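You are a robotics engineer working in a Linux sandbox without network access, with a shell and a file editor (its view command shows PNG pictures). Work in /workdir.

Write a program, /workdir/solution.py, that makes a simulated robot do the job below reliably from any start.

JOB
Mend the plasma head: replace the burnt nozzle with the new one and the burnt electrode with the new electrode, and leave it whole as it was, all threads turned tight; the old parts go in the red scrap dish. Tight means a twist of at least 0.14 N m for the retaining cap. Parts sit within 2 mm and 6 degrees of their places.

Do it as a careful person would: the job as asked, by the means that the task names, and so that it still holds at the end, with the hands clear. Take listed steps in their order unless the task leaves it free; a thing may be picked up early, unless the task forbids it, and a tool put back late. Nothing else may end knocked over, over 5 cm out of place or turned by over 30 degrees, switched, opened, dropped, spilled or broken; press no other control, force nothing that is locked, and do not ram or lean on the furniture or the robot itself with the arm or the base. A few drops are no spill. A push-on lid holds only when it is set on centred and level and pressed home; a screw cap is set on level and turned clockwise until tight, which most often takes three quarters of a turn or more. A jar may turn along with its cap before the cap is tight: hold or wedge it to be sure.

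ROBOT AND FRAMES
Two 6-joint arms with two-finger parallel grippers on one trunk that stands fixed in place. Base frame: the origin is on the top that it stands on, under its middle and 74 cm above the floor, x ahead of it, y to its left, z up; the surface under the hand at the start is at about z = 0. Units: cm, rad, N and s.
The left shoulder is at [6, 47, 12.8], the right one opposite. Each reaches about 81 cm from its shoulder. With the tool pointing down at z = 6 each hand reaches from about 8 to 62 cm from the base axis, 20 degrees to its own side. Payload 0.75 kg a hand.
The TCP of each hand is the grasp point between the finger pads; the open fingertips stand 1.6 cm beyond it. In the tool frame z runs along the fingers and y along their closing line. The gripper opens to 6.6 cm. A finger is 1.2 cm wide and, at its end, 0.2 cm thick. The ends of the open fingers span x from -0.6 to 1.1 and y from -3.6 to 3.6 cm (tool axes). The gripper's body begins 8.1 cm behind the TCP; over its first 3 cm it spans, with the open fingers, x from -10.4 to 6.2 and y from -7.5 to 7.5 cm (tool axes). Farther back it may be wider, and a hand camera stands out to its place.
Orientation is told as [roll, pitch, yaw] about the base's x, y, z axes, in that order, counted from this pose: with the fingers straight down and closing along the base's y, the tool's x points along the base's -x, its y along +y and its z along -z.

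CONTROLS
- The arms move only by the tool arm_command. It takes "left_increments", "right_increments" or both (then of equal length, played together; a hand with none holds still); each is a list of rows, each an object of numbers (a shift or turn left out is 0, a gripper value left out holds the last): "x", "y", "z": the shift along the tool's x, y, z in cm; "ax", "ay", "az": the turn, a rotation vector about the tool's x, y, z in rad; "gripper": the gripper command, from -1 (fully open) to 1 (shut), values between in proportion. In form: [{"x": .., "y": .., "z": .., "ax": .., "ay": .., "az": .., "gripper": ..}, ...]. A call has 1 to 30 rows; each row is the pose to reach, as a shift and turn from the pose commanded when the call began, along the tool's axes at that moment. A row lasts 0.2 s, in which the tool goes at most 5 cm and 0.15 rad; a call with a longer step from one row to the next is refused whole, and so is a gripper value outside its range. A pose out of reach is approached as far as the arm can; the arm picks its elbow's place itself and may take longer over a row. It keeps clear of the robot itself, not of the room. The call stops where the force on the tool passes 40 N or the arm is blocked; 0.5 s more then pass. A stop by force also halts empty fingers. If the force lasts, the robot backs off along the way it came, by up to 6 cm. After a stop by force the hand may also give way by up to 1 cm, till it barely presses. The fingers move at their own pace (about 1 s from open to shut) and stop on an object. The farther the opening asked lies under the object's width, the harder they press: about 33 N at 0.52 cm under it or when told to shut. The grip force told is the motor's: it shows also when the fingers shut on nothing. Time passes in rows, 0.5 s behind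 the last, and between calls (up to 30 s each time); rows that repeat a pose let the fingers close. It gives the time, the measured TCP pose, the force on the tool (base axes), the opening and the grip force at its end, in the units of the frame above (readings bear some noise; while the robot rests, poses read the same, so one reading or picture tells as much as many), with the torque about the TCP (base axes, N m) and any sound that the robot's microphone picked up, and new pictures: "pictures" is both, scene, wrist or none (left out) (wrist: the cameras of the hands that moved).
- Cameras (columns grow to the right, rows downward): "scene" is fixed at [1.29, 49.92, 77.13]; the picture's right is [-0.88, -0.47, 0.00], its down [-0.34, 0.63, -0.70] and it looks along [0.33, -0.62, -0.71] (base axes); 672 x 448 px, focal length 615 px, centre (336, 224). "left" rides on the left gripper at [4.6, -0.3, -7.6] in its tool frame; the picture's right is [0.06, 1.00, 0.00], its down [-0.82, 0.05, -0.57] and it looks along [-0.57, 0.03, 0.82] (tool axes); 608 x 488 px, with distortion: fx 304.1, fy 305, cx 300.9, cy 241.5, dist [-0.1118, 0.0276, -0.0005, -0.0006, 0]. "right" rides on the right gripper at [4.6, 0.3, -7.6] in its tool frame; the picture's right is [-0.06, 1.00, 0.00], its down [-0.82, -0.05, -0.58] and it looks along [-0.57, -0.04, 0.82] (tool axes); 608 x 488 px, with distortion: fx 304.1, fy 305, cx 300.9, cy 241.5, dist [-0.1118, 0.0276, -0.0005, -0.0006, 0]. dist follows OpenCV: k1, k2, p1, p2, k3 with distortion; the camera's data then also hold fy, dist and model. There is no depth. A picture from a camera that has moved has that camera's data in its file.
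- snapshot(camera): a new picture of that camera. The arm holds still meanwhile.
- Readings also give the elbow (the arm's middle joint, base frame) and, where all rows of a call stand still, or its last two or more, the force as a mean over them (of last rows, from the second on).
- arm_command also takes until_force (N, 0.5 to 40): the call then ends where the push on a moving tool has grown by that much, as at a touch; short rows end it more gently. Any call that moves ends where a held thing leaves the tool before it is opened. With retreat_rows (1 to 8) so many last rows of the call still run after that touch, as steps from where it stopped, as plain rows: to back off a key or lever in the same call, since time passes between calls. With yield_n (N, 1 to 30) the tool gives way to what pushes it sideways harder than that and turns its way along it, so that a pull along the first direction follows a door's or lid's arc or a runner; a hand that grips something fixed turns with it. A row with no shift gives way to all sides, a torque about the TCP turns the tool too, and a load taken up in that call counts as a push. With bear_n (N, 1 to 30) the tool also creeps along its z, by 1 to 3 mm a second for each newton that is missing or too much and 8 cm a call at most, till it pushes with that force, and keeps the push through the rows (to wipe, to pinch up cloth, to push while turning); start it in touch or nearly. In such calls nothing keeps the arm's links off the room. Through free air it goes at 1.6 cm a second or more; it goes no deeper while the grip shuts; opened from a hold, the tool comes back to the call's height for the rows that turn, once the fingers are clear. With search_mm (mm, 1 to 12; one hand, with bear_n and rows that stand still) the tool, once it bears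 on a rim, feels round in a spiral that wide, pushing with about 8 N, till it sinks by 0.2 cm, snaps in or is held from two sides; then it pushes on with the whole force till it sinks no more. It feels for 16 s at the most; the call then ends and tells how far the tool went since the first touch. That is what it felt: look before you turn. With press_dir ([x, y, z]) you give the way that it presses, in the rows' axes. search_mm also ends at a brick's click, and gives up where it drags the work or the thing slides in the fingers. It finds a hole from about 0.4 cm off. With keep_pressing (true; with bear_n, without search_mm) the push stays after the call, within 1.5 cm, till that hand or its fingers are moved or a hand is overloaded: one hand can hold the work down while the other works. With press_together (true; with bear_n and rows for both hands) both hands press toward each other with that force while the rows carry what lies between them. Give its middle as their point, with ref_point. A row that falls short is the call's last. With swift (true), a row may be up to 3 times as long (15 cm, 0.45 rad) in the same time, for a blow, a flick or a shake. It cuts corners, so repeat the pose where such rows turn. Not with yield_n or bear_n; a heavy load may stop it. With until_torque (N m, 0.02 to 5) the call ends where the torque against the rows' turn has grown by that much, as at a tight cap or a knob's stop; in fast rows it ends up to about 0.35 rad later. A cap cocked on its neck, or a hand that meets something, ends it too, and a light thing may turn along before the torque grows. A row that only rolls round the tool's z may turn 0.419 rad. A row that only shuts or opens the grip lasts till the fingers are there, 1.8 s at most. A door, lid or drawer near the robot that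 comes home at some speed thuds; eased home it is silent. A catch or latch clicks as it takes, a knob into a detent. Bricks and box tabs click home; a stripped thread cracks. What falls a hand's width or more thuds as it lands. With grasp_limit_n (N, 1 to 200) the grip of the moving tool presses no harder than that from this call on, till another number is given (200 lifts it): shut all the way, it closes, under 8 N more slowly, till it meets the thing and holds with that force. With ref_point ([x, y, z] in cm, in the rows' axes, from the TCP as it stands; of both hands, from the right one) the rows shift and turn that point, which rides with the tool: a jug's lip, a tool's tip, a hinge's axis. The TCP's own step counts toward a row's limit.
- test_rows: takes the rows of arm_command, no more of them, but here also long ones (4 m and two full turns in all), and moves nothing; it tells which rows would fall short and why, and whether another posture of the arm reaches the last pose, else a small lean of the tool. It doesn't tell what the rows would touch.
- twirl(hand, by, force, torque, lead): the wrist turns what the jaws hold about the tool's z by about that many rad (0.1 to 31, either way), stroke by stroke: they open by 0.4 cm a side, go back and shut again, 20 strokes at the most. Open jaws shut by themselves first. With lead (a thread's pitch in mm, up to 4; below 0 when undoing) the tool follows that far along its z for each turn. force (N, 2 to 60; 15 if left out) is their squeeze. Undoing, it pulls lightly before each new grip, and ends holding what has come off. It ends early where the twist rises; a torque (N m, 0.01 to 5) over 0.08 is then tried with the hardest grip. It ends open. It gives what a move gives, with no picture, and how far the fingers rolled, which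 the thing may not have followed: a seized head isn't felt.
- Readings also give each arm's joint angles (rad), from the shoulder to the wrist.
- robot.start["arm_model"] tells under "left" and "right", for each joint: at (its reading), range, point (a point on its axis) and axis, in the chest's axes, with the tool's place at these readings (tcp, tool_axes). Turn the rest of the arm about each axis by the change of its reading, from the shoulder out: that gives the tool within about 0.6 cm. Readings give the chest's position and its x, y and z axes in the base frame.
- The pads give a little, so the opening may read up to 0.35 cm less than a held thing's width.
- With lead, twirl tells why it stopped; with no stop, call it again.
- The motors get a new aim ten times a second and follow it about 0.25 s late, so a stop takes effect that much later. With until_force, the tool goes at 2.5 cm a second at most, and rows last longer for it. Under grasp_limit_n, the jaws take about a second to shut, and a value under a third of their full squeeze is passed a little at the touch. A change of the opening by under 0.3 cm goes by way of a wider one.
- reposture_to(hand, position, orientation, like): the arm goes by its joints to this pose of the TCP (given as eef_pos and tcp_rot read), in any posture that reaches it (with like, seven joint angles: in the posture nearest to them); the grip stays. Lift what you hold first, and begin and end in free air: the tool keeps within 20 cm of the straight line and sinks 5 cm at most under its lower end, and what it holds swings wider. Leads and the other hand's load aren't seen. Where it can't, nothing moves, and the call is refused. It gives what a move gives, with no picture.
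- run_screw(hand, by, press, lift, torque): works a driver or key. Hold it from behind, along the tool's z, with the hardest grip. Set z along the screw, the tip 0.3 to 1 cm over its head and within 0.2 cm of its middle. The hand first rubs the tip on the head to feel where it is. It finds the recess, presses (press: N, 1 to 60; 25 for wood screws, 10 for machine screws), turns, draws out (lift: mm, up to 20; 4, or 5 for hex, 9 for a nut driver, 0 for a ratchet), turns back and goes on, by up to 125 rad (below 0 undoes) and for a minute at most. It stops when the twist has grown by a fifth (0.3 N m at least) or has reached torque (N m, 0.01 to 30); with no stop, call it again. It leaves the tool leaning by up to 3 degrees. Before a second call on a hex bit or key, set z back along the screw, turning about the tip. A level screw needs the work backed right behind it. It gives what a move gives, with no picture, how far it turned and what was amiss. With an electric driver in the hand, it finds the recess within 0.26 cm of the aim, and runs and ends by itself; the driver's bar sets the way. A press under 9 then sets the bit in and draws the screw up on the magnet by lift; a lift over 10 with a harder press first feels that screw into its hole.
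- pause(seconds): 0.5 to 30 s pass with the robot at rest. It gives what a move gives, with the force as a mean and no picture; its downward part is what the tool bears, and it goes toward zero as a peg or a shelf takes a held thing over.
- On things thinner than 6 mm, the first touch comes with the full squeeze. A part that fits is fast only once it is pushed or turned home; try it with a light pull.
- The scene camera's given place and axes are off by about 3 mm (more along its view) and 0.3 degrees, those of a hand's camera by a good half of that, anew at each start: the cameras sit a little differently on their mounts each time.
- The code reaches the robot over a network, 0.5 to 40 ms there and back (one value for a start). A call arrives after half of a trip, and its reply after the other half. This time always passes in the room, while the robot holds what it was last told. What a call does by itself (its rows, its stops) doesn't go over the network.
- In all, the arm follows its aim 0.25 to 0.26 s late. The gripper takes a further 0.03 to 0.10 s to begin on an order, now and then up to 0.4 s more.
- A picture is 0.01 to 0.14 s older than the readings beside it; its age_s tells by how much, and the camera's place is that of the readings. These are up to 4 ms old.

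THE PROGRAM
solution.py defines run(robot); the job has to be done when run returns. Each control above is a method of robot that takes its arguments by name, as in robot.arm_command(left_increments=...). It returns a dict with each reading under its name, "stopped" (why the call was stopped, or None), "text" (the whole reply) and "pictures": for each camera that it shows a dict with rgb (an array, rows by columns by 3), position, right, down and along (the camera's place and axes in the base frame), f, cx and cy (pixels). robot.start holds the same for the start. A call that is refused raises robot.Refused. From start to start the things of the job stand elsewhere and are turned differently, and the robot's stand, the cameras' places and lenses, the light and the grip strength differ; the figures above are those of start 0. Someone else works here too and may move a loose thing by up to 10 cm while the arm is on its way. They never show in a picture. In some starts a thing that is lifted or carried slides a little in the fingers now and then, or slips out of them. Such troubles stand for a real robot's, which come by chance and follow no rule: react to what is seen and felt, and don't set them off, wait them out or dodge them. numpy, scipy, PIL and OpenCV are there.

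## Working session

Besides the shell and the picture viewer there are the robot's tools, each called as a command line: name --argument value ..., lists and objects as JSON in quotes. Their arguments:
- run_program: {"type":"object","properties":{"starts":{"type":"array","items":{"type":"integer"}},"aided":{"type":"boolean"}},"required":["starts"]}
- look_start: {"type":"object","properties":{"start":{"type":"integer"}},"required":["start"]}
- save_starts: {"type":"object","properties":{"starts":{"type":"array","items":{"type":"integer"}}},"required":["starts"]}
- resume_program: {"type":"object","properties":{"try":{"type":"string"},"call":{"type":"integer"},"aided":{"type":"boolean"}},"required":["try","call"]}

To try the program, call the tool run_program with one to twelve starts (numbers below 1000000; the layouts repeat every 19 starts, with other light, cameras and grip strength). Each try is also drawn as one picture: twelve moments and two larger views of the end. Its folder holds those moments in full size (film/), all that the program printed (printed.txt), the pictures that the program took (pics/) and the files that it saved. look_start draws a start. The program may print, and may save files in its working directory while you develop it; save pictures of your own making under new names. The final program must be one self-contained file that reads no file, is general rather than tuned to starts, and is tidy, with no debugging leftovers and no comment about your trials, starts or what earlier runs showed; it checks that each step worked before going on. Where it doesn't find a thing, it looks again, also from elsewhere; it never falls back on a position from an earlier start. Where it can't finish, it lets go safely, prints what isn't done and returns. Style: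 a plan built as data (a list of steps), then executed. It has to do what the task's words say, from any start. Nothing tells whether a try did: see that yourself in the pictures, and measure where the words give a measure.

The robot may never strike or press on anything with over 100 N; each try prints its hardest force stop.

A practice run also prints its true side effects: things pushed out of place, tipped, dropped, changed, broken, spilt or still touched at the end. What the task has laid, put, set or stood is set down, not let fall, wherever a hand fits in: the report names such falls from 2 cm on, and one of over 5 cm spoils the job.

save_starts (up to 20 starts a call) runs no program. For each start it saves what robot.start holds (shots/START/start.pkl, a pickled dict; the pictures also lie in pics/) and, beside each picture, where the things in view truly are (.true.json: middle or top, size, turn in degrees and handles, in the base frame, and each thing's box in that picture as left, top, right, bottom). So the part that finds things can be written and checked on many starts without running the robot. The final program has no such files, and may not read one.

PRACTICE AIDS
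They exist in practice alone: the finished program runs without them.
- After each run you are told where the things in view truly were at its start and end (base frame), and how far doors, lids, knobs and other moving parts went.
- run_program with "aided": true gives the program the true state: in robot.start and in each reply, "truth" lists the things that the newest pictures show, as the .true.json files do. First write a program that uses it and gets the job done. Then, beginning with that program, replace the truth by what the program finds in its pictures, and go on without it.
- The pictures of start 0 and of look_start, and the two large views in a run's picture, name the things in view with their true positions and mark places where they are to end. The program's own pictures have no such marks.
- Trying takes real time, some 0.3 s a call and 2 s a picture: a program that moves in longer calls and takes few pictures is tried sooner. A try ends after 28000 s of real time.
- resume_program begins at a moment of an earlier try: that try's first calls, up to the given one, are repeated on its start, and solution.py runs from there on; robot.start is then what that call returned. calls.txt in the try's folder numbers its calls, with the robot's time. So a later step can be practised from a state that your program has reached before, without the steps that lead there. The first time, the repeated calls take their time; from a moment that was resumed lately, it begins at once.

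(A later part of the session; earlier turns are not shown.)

```bash
cd /workdir && ls && wc -l src/*.py && cat dev/build.sh && cat src/c_parts.py src/j_plan.py
```

```text
dev
pics
runs
shots
solution.py
src
start0
view
  110 src/a_geometry.py
  171 src/b_shapes.py
  138 src/c_parts.py
  191 src/d_vision.py
   56 src/e_finding.py
  277 src/f_arm.py
  297 src/g_bench.py
  270 src/h_handling.py
   86 src/i_turning.py
  156 src/j_plan.py
 1752 total
#!/bin/bash
cd /workdir
if [ "$1" = final ]; then cat src/*.py > solution.py; else cat src/*.py dev/trace.py $1 > solution.py; fi
python3 -m py_compile solution.py && wc -l solution.py; rm -rf __pycache__; date
# --------------------------------------------------------------------------------------------- parts

Tint = namedtuple("Tint", "hues saturation values")
COPPER_TINT = Tint((12, 33), 0.36, (0.17, 2))
BRASS_TINT = Tint((34, 54), 0.36, (0.17, 2))
RED_TINT = Tint((-14, 10), 0.33, (0.17, 2))
BURNT_TINT = Tint((-30, 45), 0.08, (0.04, 0.3))

BASE_PLATE = (7.02, 6.02, 1.38)
HEAD = Group(
    box(*BASE_PLATE[:2], 0, BASE_PLATE[2], SLATE),
    Decal(rectangle(-4.56, 4.56, -5.88, -3.96, 1.39), WHITE),
    box(3.5, 3.5, 1, 5),
    Lathe((0, 5, PLAIN), (2.5, 5, PLAIN), (2.52, 8.01, DARK), (2.52, 8.81, PLAIN), (2.5, 10, PLAIN),
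          (1.87, 10.13, BRASS), (1.87, 11.12, BRASS), (1.79, 11.2, BRASS), (1.385, 11.2, PLAIN),
          (1.385, 10, PLAIN), (0, 10, PLAIN)))
SWIRL_RING = Lathe((0.73, 10, PLAIN), (1.25, 10, PLAIN), (1.28, 11.51, RED), (1.28, 11.75, PLAIN),
                   (1.25, 11.9, PLAIN), (1.05, 11.9, PLAIN), (1.05, 12.8, PLAIN), (0.8, 12.8, DARK / 2),
                   (0.73, 12.68, DARK / 2))
CAP = Lathe((1.85, 0, PLAIN), (2.45, 0, DARK), (2.45, 2.89, DARK), (2.41, 2.91, BRASS), (1.73, 4.4, BRASS),
            (1.3, 4.4, BRASS), (1.3, 3.42, PLAIN), (1.85, 2.9, PLAIN))
CAP_SCREWED_HOME = 10.1
DISH = Prism(rectangle(-6.1, 6.1, -6.1, 6.1, 0.1), rectangle(-6.5, 6.5, -6.5, 6.5, 2.8), RED)
DISH_FLOOR = 0.4


def nozzle_shape(finish):
    return Lathe((0, 0, PLAIN), (1.38, 0, finish), (1.465, 0.08, finish), (1.465, 0.96, finish),
                 (1.225, 1.04, finish), (1.225, 2.82, finish), (0.38, 4.035, finish), (0.075, 4.035, DARK),
                 (0, 4.035, DARK), spacing=0.1)


def electrode_shape(finish, tip):
    return Lathe((0, 0, finish), (0.54, 0, finish), (0.63, 0.1, finish), (0.63, 0.53, DARK), (0.63, 0.76, finish),
                 (0.63, 4.0, finish), (0.39, 4.6, finish), (0.1, 4.6, tip), (0, 4.6, tip), spacing=0.08)


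def fingers_shape(opening):
    """Both fingers in the tool frame, each with the knuckle that hides its root."""
    members = []
    for side in (-1, 1):
        def section(x0, x1, y0, y1, z):
            return rectangle(x0, x1, side * (opening / 2 + y0), side * (opening / 2 + y1), z)
        members += [Prism(section(-0.11, 0.87, -0.01, 0.2, 1.6), section(-2.33, 2.04, 0.6, 3.03, -4.5), DARK, 0.15),
                    Prism(section(-2.33, 3.2, 0.6, 4.5, -5.2), section(-2.33, 3.2, 0.6, 4.5, -6.2))]
    return Group(*members)


def rings(corners):
    return np.array([radius * heading(angle) + height * UP
                     for radius, height in corners for angle in np.arange(16) * np.pi / 8])


THREAD_PATCH = rings([(1.87, 10.1), (1.87, 11.2)])


def upright(yaws=(0,)):
    return [pose(rotation=turn(yaw * UP)) for yaw in yaws]


def lying(shape, droop):
    """The poses of a turned part on its side, with its tip that far down."""
    side = pose(rotation=turn([0, np.pi / 2 + droop, 0]))
    side[2, 3] = -carry(side, rings(shape.corners))[:, 2].min()
    return [spin @ side for spin in upright(np.arange(24) * np.pi / 12)]


class Thing:
    """Something on the bench.  The patch outlines its tinted region; the rests are the ways it can stand."""

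    def __init__(self, name, shape, tint, patch, rests, slack, least_fill):
        self.name, self.shape, self.tint, self.patch, self.rests = name, shape, tint, np.array(patch), rests
        self.slack, self.least_fill = slack, least_fill
        self.place = None

    @property
    def position(self):
        return self.place[:3, 3]


class Part(Thing):
    """A piece of the head.  Its foot goes in by way of the stops, which are heights in free air, and the pushes,
    where the head guides it, and ends at the seat.  The pinch is the height on the part at which it is held.
    The righting is the tool's lean to take it off its side, and that to leave it on its foot."""

    def __init__(self, name, shape, tint, patch, stops, pushes, seat, pinch, width, squeeze, righting, droop=0.0):
        super().__init__(name, shape, tint, rings(patch), upright(), slack=1.0, least_fill=0.4)
        self.stops, self.pushes, self.seat = stops, pushes, seat
        self.pinch, self.width, self.squeeze = pinch, width, squeeze
        self.righting, self.droop = righting, droop

    @property
    def middle(self):
        return carry(self.place, self.shape.height / 2 * UP)

    @property
    def is_burnt(self):
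        return self.tint is BURNT_TINT

    @property
    def is_hollow(self):
        return self.width > 2

    @property
    def is_lying(self):
        return tilt_of(self.place) > 1

    def may_have_fallen(self):
        self.rests = upright() + lying(self.shape, self.droop)


def nozzle(name, finish, tint):
    shape = nozzle_shape(finish)
    return Part(name, shape, tint, shape.corners, stops=(15.6, 13.9, 13.2), pushes=(12.45, 11.85), seat=11.9,
                pinch=1.8, width=2.5, squeeze=15, righting=(-0.62, 0.8), droop=0.128)


def electrode(name, finish, tint, pinch):
    shape = electrode_shape(finish, PLAIN if finish is COPPER else finish)
    return Part(name, shape, tint, shape.corners, stops=(14.0, 13.2), pushes=(12.3, 11.3, 10.5), seat=10.0,
                pinch=pinch, width=1.3, squeeze=15, righting=(-0.6, 0.97))


def retaining_cap():
    return Part("retaining cap", CAP, BRASS_TINT, CAP.corners[3:5], stops=(16.9, 14.6, 13.3),
                pushes=(12.0, 11.1, 10.5), seat=10.55, pinch=1.4, width=4.9, squeeze=20, righting=(-0.65, 0.7))


def plasma_head():
    return Thing("plasma head", HEAD, BRASS_TINT, THREAD_PATCH, upright(np.arange(24) * np.pi / 12), slack=2.0,
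                 least_fill=0.15)


def scrap_dish():
    return Thing("scrap dish", DISH, RED_TINT, rectangle(-6.5, 6.5, -6.5, 6.5, 2.8) + rectangle(-6, 6, -6, 6, 0),
                 upright(np.arange(8) * np.pi / 16), slack=4.5, least_fill=0.25)


# ---------------------------------------------------------------------------------------------- steps

def survey(bench):
    bench.make_way()
    for arm in bench.arms:
        arm.calibrate_camera(arm.look())
    bench.locate(bench.head, bench.dish, bench.new_nozzle, bench.new_electrode)


def unscrew_cap(bench):
    wrench = Wrench(bench)
    if wrench.risen < 0.5:
        wrench.undo(THREAD_ANGLE)
    wrench.leave()
    if wrench.risen < 0.5:
        raise Trouble("the cap has not risen on its thread")


def set_cap_aside(bench):
    if bench.cap not in bench.loose_parts():
        set_aside(bench, bench.cap)


def scrap(bench, part, beyond):
    """Take a burnt part off the head and stand it in the dish, so far beyond the middle as seen from the arm."""
    def spot():
        middle = bench.dish.position
        return middle + beyond * heading(bearing(bench.nearest_arm(middle).shoulder, middle)) + DISH_FLOOR * UP
    if not bench.is_in_dish(part):
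        plan = fetch(bench, part, spot)
        arm = plan.arm
        bring(arm, plan.leaving, spot() + 11 * UP)
        bench.see_loose(arm, bench.dish, rough=True)
        bring(arm, plan.leaving, spot() + 4 * UP)
        bench.see_loose(arm, bench.dish)
        set_down(arm, plan.leaving, spot())
        bench.see_loose(arm, part)
    if not bench.is_in_dish(part):
        raise Trouble(f"the {part.name} is not in the dish")


def fit_part(bench, part):
    if not bench.is_seated(part):
        plan = fetch(bench, part, lambda: bench.head.position + part.seat * UP)
        arm, short_of = plan.arm, 6 * plan.leaving[:, 2] * [1, 1, 0]
        bring(arm, plan.leaving, bench.head.position + (part.stops[0] + 1.0) * UP - short_of)
        insert(bench, arm)
        if not bench.see_mounted(arm, part, bench.see_head(arm)):
            raise Missing(part)
    if not bench.is_seated(part):
        raise Trouble(f"the {part.name} does not sit right")


def tighten_cap(bench):
    wrench = Wrench(bench)
    wrench.tighten()
    wrench.leave()
    if wrench.risen > 0.3:
        raise Stuck("the cap has stuck before the end of its thread")


def clear_hands(bench):
    bench.make_way()


# ------------------------------------------------------------------------------- setting things right

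def find_again(bench, thing):
    """Look for a thing that has been moved or has fallen.  A part last near the head is first looked for on it."""
    if thing not in bench.parts or thing.place is None:
        return bench.locate(thing)
    last = thing.place
    if apart(thing.position, bench.head.position) < 8:
        arm = bench.nearest_arm(bench.head.position)
        bench.seat(thing)
        if bench.see_mounted(arm, thing, look_at_head(bench, arm), maybe_cocked=thing.is_hollow):
            return None
        bench.mount(thing, None)
    thing.place = last
    return bench.trace(thing)


def turn_cap_back(bench):
    wrench = Wrench(bench)
    wrench.undo(3.5)
    wrench.leave()


def recover(bench, trouble):
    """Get the hands clear; then find what went missing, ease a stuck cap, or set down what is held, to take it
    afresh."""
    for arm in bench.arms:
        arm.withdraw()
    if isinstance(trouble, Missing):
        find_again(bench, trouble.thing)
    elif isinstance(trouble, Stuck) and bench.cap in bench.mounted:
        turn_cap_back(bench)
    else:
        for arm in bench.arms:
            if arm.held:
                set_aside(bench, arm.held)


def give_up(bench):
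    for _ in range(3):
        with suppress(Trouble):
            recover(bench, None)
            return clear_hands(bench)


# ----------------------------------------------------------------------------------------------- plan

TRIES = 7
Step = namedtuple("Step", "what action arguments", defaults=((),))


def make_plan(bench):
    """Each action checks its own result, and raises Trouble if that is not as it should be."""
    return [
        Step("find the head, the dish and the new parts", survey),
        Step("unscrew the cap", unscrew_cap),
        Step("set the cap aside", set_cap_aside),
        Step("put the burnt nozzle in the dish", scrap, (bench.burnt_nozzle, 2.8)),
        Step("put the burnt electrode in the dish", scrap, (bench.burnt_electrode, -1.5)),
        Step("put the new electrode in", fit_part, (bench.new_electrode,)),
        Step("put the new nozzle on", fit_part, (bench.new_nozzle,)),
        Step("put the cap on", fit_part, (bench.cap,)),
        Step("screw the cap tight", tighten_cap),
        Step("take the hands away", clear_hands),
    ]


def carry_out(bench, step):
    """Tells whether the step was done, at once or after setting right what went wrong."""
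    last_trouble = None
    for _ in range(TRIES):
        try:
            if last_trouble:
                recover(bench, last_trouble)
            step.action(bench, *step.arguments)
            return True
        except Trouble as trouble:
            print(f"Trying to {step.what}: {trouble}.")
            last_trouble = trouble
    return False


def run(robot):
    bench = Bench(robot)
    plan = make_plan(bench)
    for index, step in enumerate(plan):
        if not carry_out(bench, step):
            give_up(bench)
            print("Not done:", "; ".join(later.what for later in plan[index:]) + ".")
            return
    print("The head is mended.")
```

```bash
cd /workdir && cat src/h_handling.py src/i_turning.py
```

```text
# ------------------------------------------------------------------------------------------ handling

HOVER = 6.5
UP_ON_HEAD = 9.0
LEAST_FRICTION = 4.0
LEANS = np.arange(0, 0.85, 0.1)
SWINGS = 0.35 * np.arange(-6, 7)
Carry = namedtuple("Carry", "cost arm taking leaving")


def grasp_pose(part, foot, rotation, pinch=PINCH):
    return pose(foot + part.pinch * UP - rotation @ pinch, rotation)


def erect_over(arm, foot):
    """The tool pose that has the held part upright with its foot at that point."""
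    place = arm.tool @ arm.grip
    return shifted(turned_about(arm.tool, turn_onto(place[:3, 2], UP), place[:3, 3]), foot - place[:3, 3])


def best_turn(bench, arm, part, foot, lean, swings=SWINGS):
    """The cost and the rotation of the handiest way to have the fingers at a part there with that lean."""
    options = []
    rise = part.stops[0] - foot[2] if foot[2] > UP_ON_HEAD else HOVER
    for swing in swings:
        rotation = tool_rotation(bearing(arm.shoulder, foot) + swing, lean)
        tool = grasp_pose(part, foot, rotation)
        room = bench.clearance(tool, part)
        if room > 0:
            options.append((0.15 * abs(swing) + 0.3 * max(0, 2.5 - room) + 2 * max(0, 0.5 - room), swing, tool))
    for cost, _, tool in sorted(options, key=lambda option: option[:2]):
        high = shifted(tool, rise * UP)
        if arm.reaches(high) and arm.reaches(tool):
            return cost + (0 if arm.reaches(high, least_bend=0.8) else 0.25), tool[:3, :3]
    return None


def plan_carry(bench, part, target):
    """The arm and the tool rotations that take a part from where it is to rest on a point, or None."""
    holder = bench.holder(part)
    if holder:
        leaving = leaving_turn(bench, holder, part, target, np.arctan2(-holder.grip[0, 2], -holder.grip[2, 2]))
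        return leaving and Carry(leaving[0], holder, None, leaving[1])
    if part.is_lying:
        return min(plans_off_its_side(bench, part, target), key=lambda plan: plan.cost, default=None)
    best = None
    for lean in LEANS:
        for arm in sorted(bench.arms, key=lambda arm: apart(arm.shoulder, target)):
            if best and best.cost <= lean:
                return best
            leaving = best_turn(bench, arm, part, target, lean)
            taking = leaving and best_turn(bench, arm, part, centred_foot(part), lean)
            if taking and (best is None or lean + taking[0] + leaving[0] < best.cost):
                best = Carry(lean + taking[0] + leaving[0], arm, taking[1], leaving[1])
    return best


def plans_off_its_side(bench, part, target):
    """The ways to carry a part that lies, with the fingers shutting across it."""
    foot, axis = centred_foot(part), bearing((0, 0), part.place[:2, 2])
    for arm, tip_way, lean in product(bench.arms, (1, -1), (0, 0.3, -0.3, 0.55, part.righting[0])):
        swing = wrapped(axis + np.arccos(tip_way) - bearing(arm.shoulder, foot))
        taking = target[2] < UP_ON_HEAD and best_turn(bench, arm, part, foot, lean, [swing])
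        leaving = taking and leaving_turn(bench, arm, part, target, lean + tip_way * (np.pi / 2 + part.droop))
        if leaving:
            yield Carry(abs(lean) + taking[0] + leaving[0], arm, taking[1], leaving[1])


def leaving_turn(bench, arm, part, target, lean):
    """The cost and the rotation to leave a part that would be upright at that lean of the tool.  If it cannot
    be stood, it is laid; and if it is still needed, in such a way that it can be taken and stood from there."""
    if target[2] > UP_ON_HEAD:
        return best_turn(bench, arm, part, target, lean)
    if -0.5 < lean < (0.9 if part.is_burnt else 1.15):
        return best_turn(bench, arm, part, target, min(lean, part.righting[1]))
    foot, tip_way, swings = target + (part.shape.radius - part.pinch) * UP, np.sign(lean), SWINGS
    if not part.is_burnt:
        swings = [wrapped(swing + np.arccos(tip_way)) for swing in (0.7, -0.7, 1.4, -1.4, 2.1, -2.1)
                  if best_turn(bench, arm, part, foot, part.righting[0] - 0.1, [swing])]
    laying = best_turn(bench, arm, part, foot, lean - tip_way * (np.pi / 2 + part.droop), swings)
    return laying and (laying[0] + 3, laying[1])


def look_at_head(bench, arm):
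    """Take a picture of the whole head, from which the arm also takes its bearings."""
    bench.make_way(arm)
    arm.stand_off(bench.head.position, 0.2)
    return bench.see_head(arm, rough=True)


def approach(bench, arm, part, rotation):
    """Bring the open hand over a part and look.  Tells whether the part is still about as it was."""
    expected = part.place
    if not arm.levelled:
        look_at_head(bench, arm)
    bench.make_way(arm)
    rise = max(part.stops[0] - part.position[2], 5) if part in bench.mounted else HOVER
    arm.travel(arm.within_reach(grasp_pose(part, centred_foot(part) + rise * UP, rotation)), opening_for(part))
    sight(bench, arm, part, rough=True)
    return apart(part.position, expected[:3, 3]) < 2 and np.linalg.norm((part.place - expected)[:3, 2]) < 0.15


def pick_up(bench, part, target):
    """Get a part into a hand in such a way that it can be left at the target, which is given as a function.
    Gives the plan for that, or None if there is no such way."""
    for _ in range(4):
        plan = plan_carry(bench, part, target())
        if plan is None or plan.arm.held is part:
            return plan
        if approach(bench, plan.arm, part, plan.taking):
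            close_in(bench, plan.arm, part, lambda: grasp_pose(part, centred_foot(part), plan.taking))
            grasp(plan.arm, part)
            lift(bench, plan.arm)
            return plan
    raise Trouble(f"the {part.name} does not stay in one place")


def fetch(bench, part, target):
    """Pick a part up for a target, first setting it aside if it has to be stood up or is too far off."""
    for _ in range(4):
        plan = pick_up(bench, part, target)
        if plan:
            return plan
        set_aside(bench, part)
    raise Trouble(f"the {part.name} cannot be carried there from where it is")


def centred_foot(part):
    """Where the part's foot would be if it stood upright under its pinch."""
    return carry(part.place, part.pinch * UP) - part.pinch * UP


def sight(bench, arm, part, rough=False):
    if part not in bench.mounted:
        bench.see_loose(arm, part, rough)
    else:
        bench.see_mounted(arm, part, bench.see_head(arm, rough))


def close_in(bench, arm, part, goal):
    """Bring the open fingers down round a part, looking just over its top and again beside it."""
    over = shifted(goal(), (part.shape.height - part.pinch + 1.0) * UP)
    arm.settle(arm.within_reach(over), sideways=0.25, height=0.4)
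    sight(bench, arm, part)
    arm.settle(shifted(goal(), 0.5 * UP), sideways=0.12, height=0.25)
    sight(bench, arm, part)
    arm.settle(goal())


def shut_on(arm, part):
    arm.shut(part.squeeze)
    if abs(arm.opening - part.width + 0.1) > 0.35:
        raise Missing(part, "is not between the fingers as it should be")


def grasp(arm, part):
    """Shut the fingers, which centres the part between them and turns it flat against them."""
    shut_on(arm, part)
    grip = inverse(arm.tool) @ part.place
    grip = turned_about(grip, turn_onto(grip[:3, 2], grip[:3, 2] * [1, 0, 1]), carry(grip, part.pinch * UP))
    grip[1, 3] = 0
    arm.held, arm.grip = part, grip


def lift(bench, arm):
    """Try the held part with a light pull, and draw it straight up until it is clear."""
    part, low = arm.held, arm.tool
    arm.move(shifted(low, 1.2 * UP), step=CREEP, free=False)
    if arm.tool[2, 3] < low[2, 3] + 0.35:
        arm.move(low, free=False)
        arm.release(opening_for(part))
        raise Stuck(f"the {part.name} does not come free")
    rise = part.stops[0] - part.position[2] if part in bench.mounted else 3.0
    bench.mount(part, None)
    arm.move(shifted(low, rise * UP), step=0.5, free=False)


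def resting_on(arm, rotation, point):
    """The tool pose with that rotation that has the held part's lowest edge just on a point."""
    place = pose(rotation=rotation) @ arm.grip
    x, y, _ = carry(place, arm.held.pinch * UP)
    return pose(point - (x, y, carry(place, rings(arm.held.shape.corners))[:, 2].min()), rotation)


def bring(arm, rotation, point):
    arm.travel(arm.within_reach(resting_on(arm, rotation, point)))


def set_down(arm, rotation, point):
    """Lower the held part until it is borne, which shows as the hand staying behind or being pushed up; let go."""
    part = arm.held
    arm.settle(resting_on(arm, rotation, point + 0.9 * UP), sideways=0.3, height=0.2)
    above, friction = arm.tool, None
    for depth in np.arange(0.5, 3.3, 0.3):
        arm.move(shifted(above, -depth * UP), step=CREEP, free=False)
        friction = friction or max(arm.upthrust, LEAST_FRICTION)
        if arm.tool[2, 3] > above[2, 3] - depth + 0.3 or arm.upthrust > friction + 5:
            break
    part.place = resting_on(arm, rotation, point) @ arm.grip
    if not part.is_lying:
        part.place = pose(part.position)
    let_go(arm, part)


def let_go(arm, part):
    arm.release(opening_for(part))
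    arm.move(arm.within_reach(shifted(arm.tool, (part.shape.height - part.pinch + 2) * UP)), free=False)


def set_aside(bench, part):
    """Leave a part on a free spot of the bench."""
    plans = ((spot, plan_carry(bench, part, spot)) for spot in bench.free_spots())
    costs = [(plan.cost + 0.02 * apart(spot, bench.head.position), spot)
             for spot, plan in islice(filter(lambda option: option[1], plans), 30 if part.is_lying else 10)]
    spot = min(costs, key=lambda option: option[0])[1] if costs else None
    plan = pick_up(bench, part, lambda: spot) if costs else None
    if plan is None:
        raise Trouble(f"there is no way to set the {part.name} aside")
    arm = plan.arm
    bring(arm, plan.leaving, spot + 3 * UP)
    set_down(arm, plan.leaving, spot)
    arm.stand_off(spot, -0.1)
    bench.see_loose(arm, part, rough=True)


def watch(bench, arm, bias):
    """Where the held part's foot is from the head's, less the bias, and how the part tilts."""
    if not bench.see_held(arm, bench.see_head(arm)):
        raise Trouble(f"the {arm.held.name} cannot be made out in the fingers")
    return arm.held.position - bench.head.position - bias, tilt_of(arm.held.place)


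def line_up(bench, arm, bias, height, sideways):
    for _ in range(5):
        arm.settle(erect_over(arm, bench.head.position + bias + height * UP), arm.grip[:3, 3], sideways, height=0.2)
        offset, tilt = watch(bench, arm, bias)
        if np.hypot(*offset[:2]) < sideways + 0.03 and tilt < 0.04:
            return


def push_home(bench, arm, bias):
    """Feed the held part down the head's axis.  Tells whether it went all the way."""
    for height in arm.held.pushes:
        for _ in range(2):
            arm.move(erect_over(arm, bench.head.position + bias + height * UP), step=CREEP, free=False)
            offset, tilt = watch(bench, arm, bias)
            if offset[2] < height + 0.28 or tilt > 0.12:
                break
        if offset[2] > height + 0.28 or tilt > 0.12:
            return False
    return True


def insert(bench, arm):
    """Put the held part on the head.  The camera judges distance worst, so further tries aim farther and nearer."""
    part = arm.held
    bench.see_held(arm, bench.see_head(arm, rough=True))
    for height in part.stops[:-1]:
        line_up(bench, arm, np.zeros(3), height, 0.15)
    for bias in np.outer((0, 0.12, -0.12, 0, 0.25, -0.25), unit(-arm.tool[:3, 0] * [1, 1, 0])):
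        line_up(bench, arm, bias, part.stops[-1], 0.06)
        if push_home(bench, arm, bias):
            bench.seat(part)
            let_go(arm, part)
            return
        arm.move(shifted(arm.tool, (part.stops[-1] - part.position[2]) * UP), step=0.5, free=False)
        watch(bench, arm, bias)
    raise Trouble(f"the {part.name} does not go in")


# ------------------------------------------------------------------------------------ turning the cap

TURNING_PINCH = np.array([0.08, 0.0, 1.3])
# The tool's lean and how far it may swing to either side: upright where the arm reaches that far.
STROKES = ((0.0, 2.6), (0.15, 1.0), (0.3, 0.9), (0.45, 0.8))
THREAD_ANGLE = 19.9
UNDOING_TWIST, TIGHTENING_TWIST, PROVING_TWIST = 0.3, 0.25, 0.2


class Wrench:
    """A hand round the cap, turning it stroke by stroke.  Swings count anticlockwise as seen from above."""

    def __init__(self, bench):
        self.bench, self.cap = bench, bench.cap
        self.arm = arm = bench.nearest_arm(bench.head.position)
        if not approach(bench, arm, self.cap, tool_rotation(bearing(arm.shoulder, bench.head.position), 0)):
            raise Trouble("the head has been moved")
        for self.lean, self.reach in STROKES:
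            if arm.reaches(self.pose_at(min(self.reach, 1.0)), least_bend=0.3):
                break
        else:
            raise Trouble("the head is too far away to turn its cap")
        arm.settle(arm.within_reach(shifted(self.pose_at(0), 2.5 * UP)), sideways=0.25, height=0.4)
        sight(bench, arm, self.cap)
        arm.settle(self.pose_at(0), sideways=0.2, height=0.3)

    def pose_at(self, swing):
        rotation = tool_rotation(bearing(self.arm.shoulder, self.bench.head.position) + swing, self.lean)
        return grasp_pose(self.cap, centred_foot(self.cap), rotation, TURNING_PINCH)

    @property
    def swing(self):
        return turn_of(self.arm.tool[:3, :3] @ self.pose_at(0)[:3, :3].T)[2]

    def swing_to(self, swing, step=0.4, **options):
        """Tells why the hand stopped short, if it did."""
        if self.lean == 0:
            return self.arm.spin(self.swing - swing, step, **options)
        return self.arm.orbit(self.bench.head.position, swing - self.swing, min(step, 0.1), **options)

    def take_hold(self, swing):
        self.swing_to(swing)
        sight(self.bench, self.arm, self.cap)
        self.arm.settle(self.pose_at(self.swing))
        shut_on(self.arm, self.cap)

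    @property
    def risen(self):
        """How far up its thread the cap was last seen, from 0 to 1."""
        return (self.bench.mounted[self.cap][2, 3] - CAP_SCREWED_HOME) / (self.cap.seat - CAP_SCREWED_HOME)

    def undo(self, angle):
        """Turn the cap back by that angle, in equal strokes.  Near the top of its thread it is not forced."""
        for _ in range(int(np.ceil(angle / (2 * self.reach))) + 4):
            reach = min(angle / np.ceil(angle / (2 * self.reach) - 0.05) / 2, self.reach)
            self.take_hold(-reach)
            start = self.swing
            stopped = self.swing_to(reach, 0.3, until_torque=UNDOING_TWIST)
            angle -= self.swing - start
            self.arm.release(WIDE_OPEN)
            if angle < 0.4 or (stopped and self.risen > 0.6):
                return
        raise Trouble("the cap does not turn back")

    def meets_twist(self, reach, step, twist):
        """Make one stroke clockwise.  Tells whether the cap held against that twist."""
        self.take_hold(reach)
        self.arm.move(shifted(self.arm.tool, -0.15 * UP), step=CREEP, free=False)
        stopped = self.swing_to(-reach, step, until_torque=twist)
        self.arm.release(WIDE_OPEN)
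        return "torque" in (stopped or "")

    def tighten(self):
        for _ in range(int(np.ceil(1.6 * THREAD_ANGLE / (2 * self.reach)))):
            if self.meets_twist(self.reach, 0.18, TIGHTENING_TWIST) and self.meets_twist(0.4, 0.06, PROVING_TWIST):
                return
        raise Trouble("the cap does not come tight")

    def leave(self):
        """Take the hand off and look."""
        self.swing_to(0.0)
        self.arm.move(self.arm.within_reach(shifted(self.arm.tool, 4 * UP)), free=False)
        if not self.bench.see_mounted(self.arm, self.cap, self.bench.see_head(self.arm)):
            raise Missing(self.cap)
```

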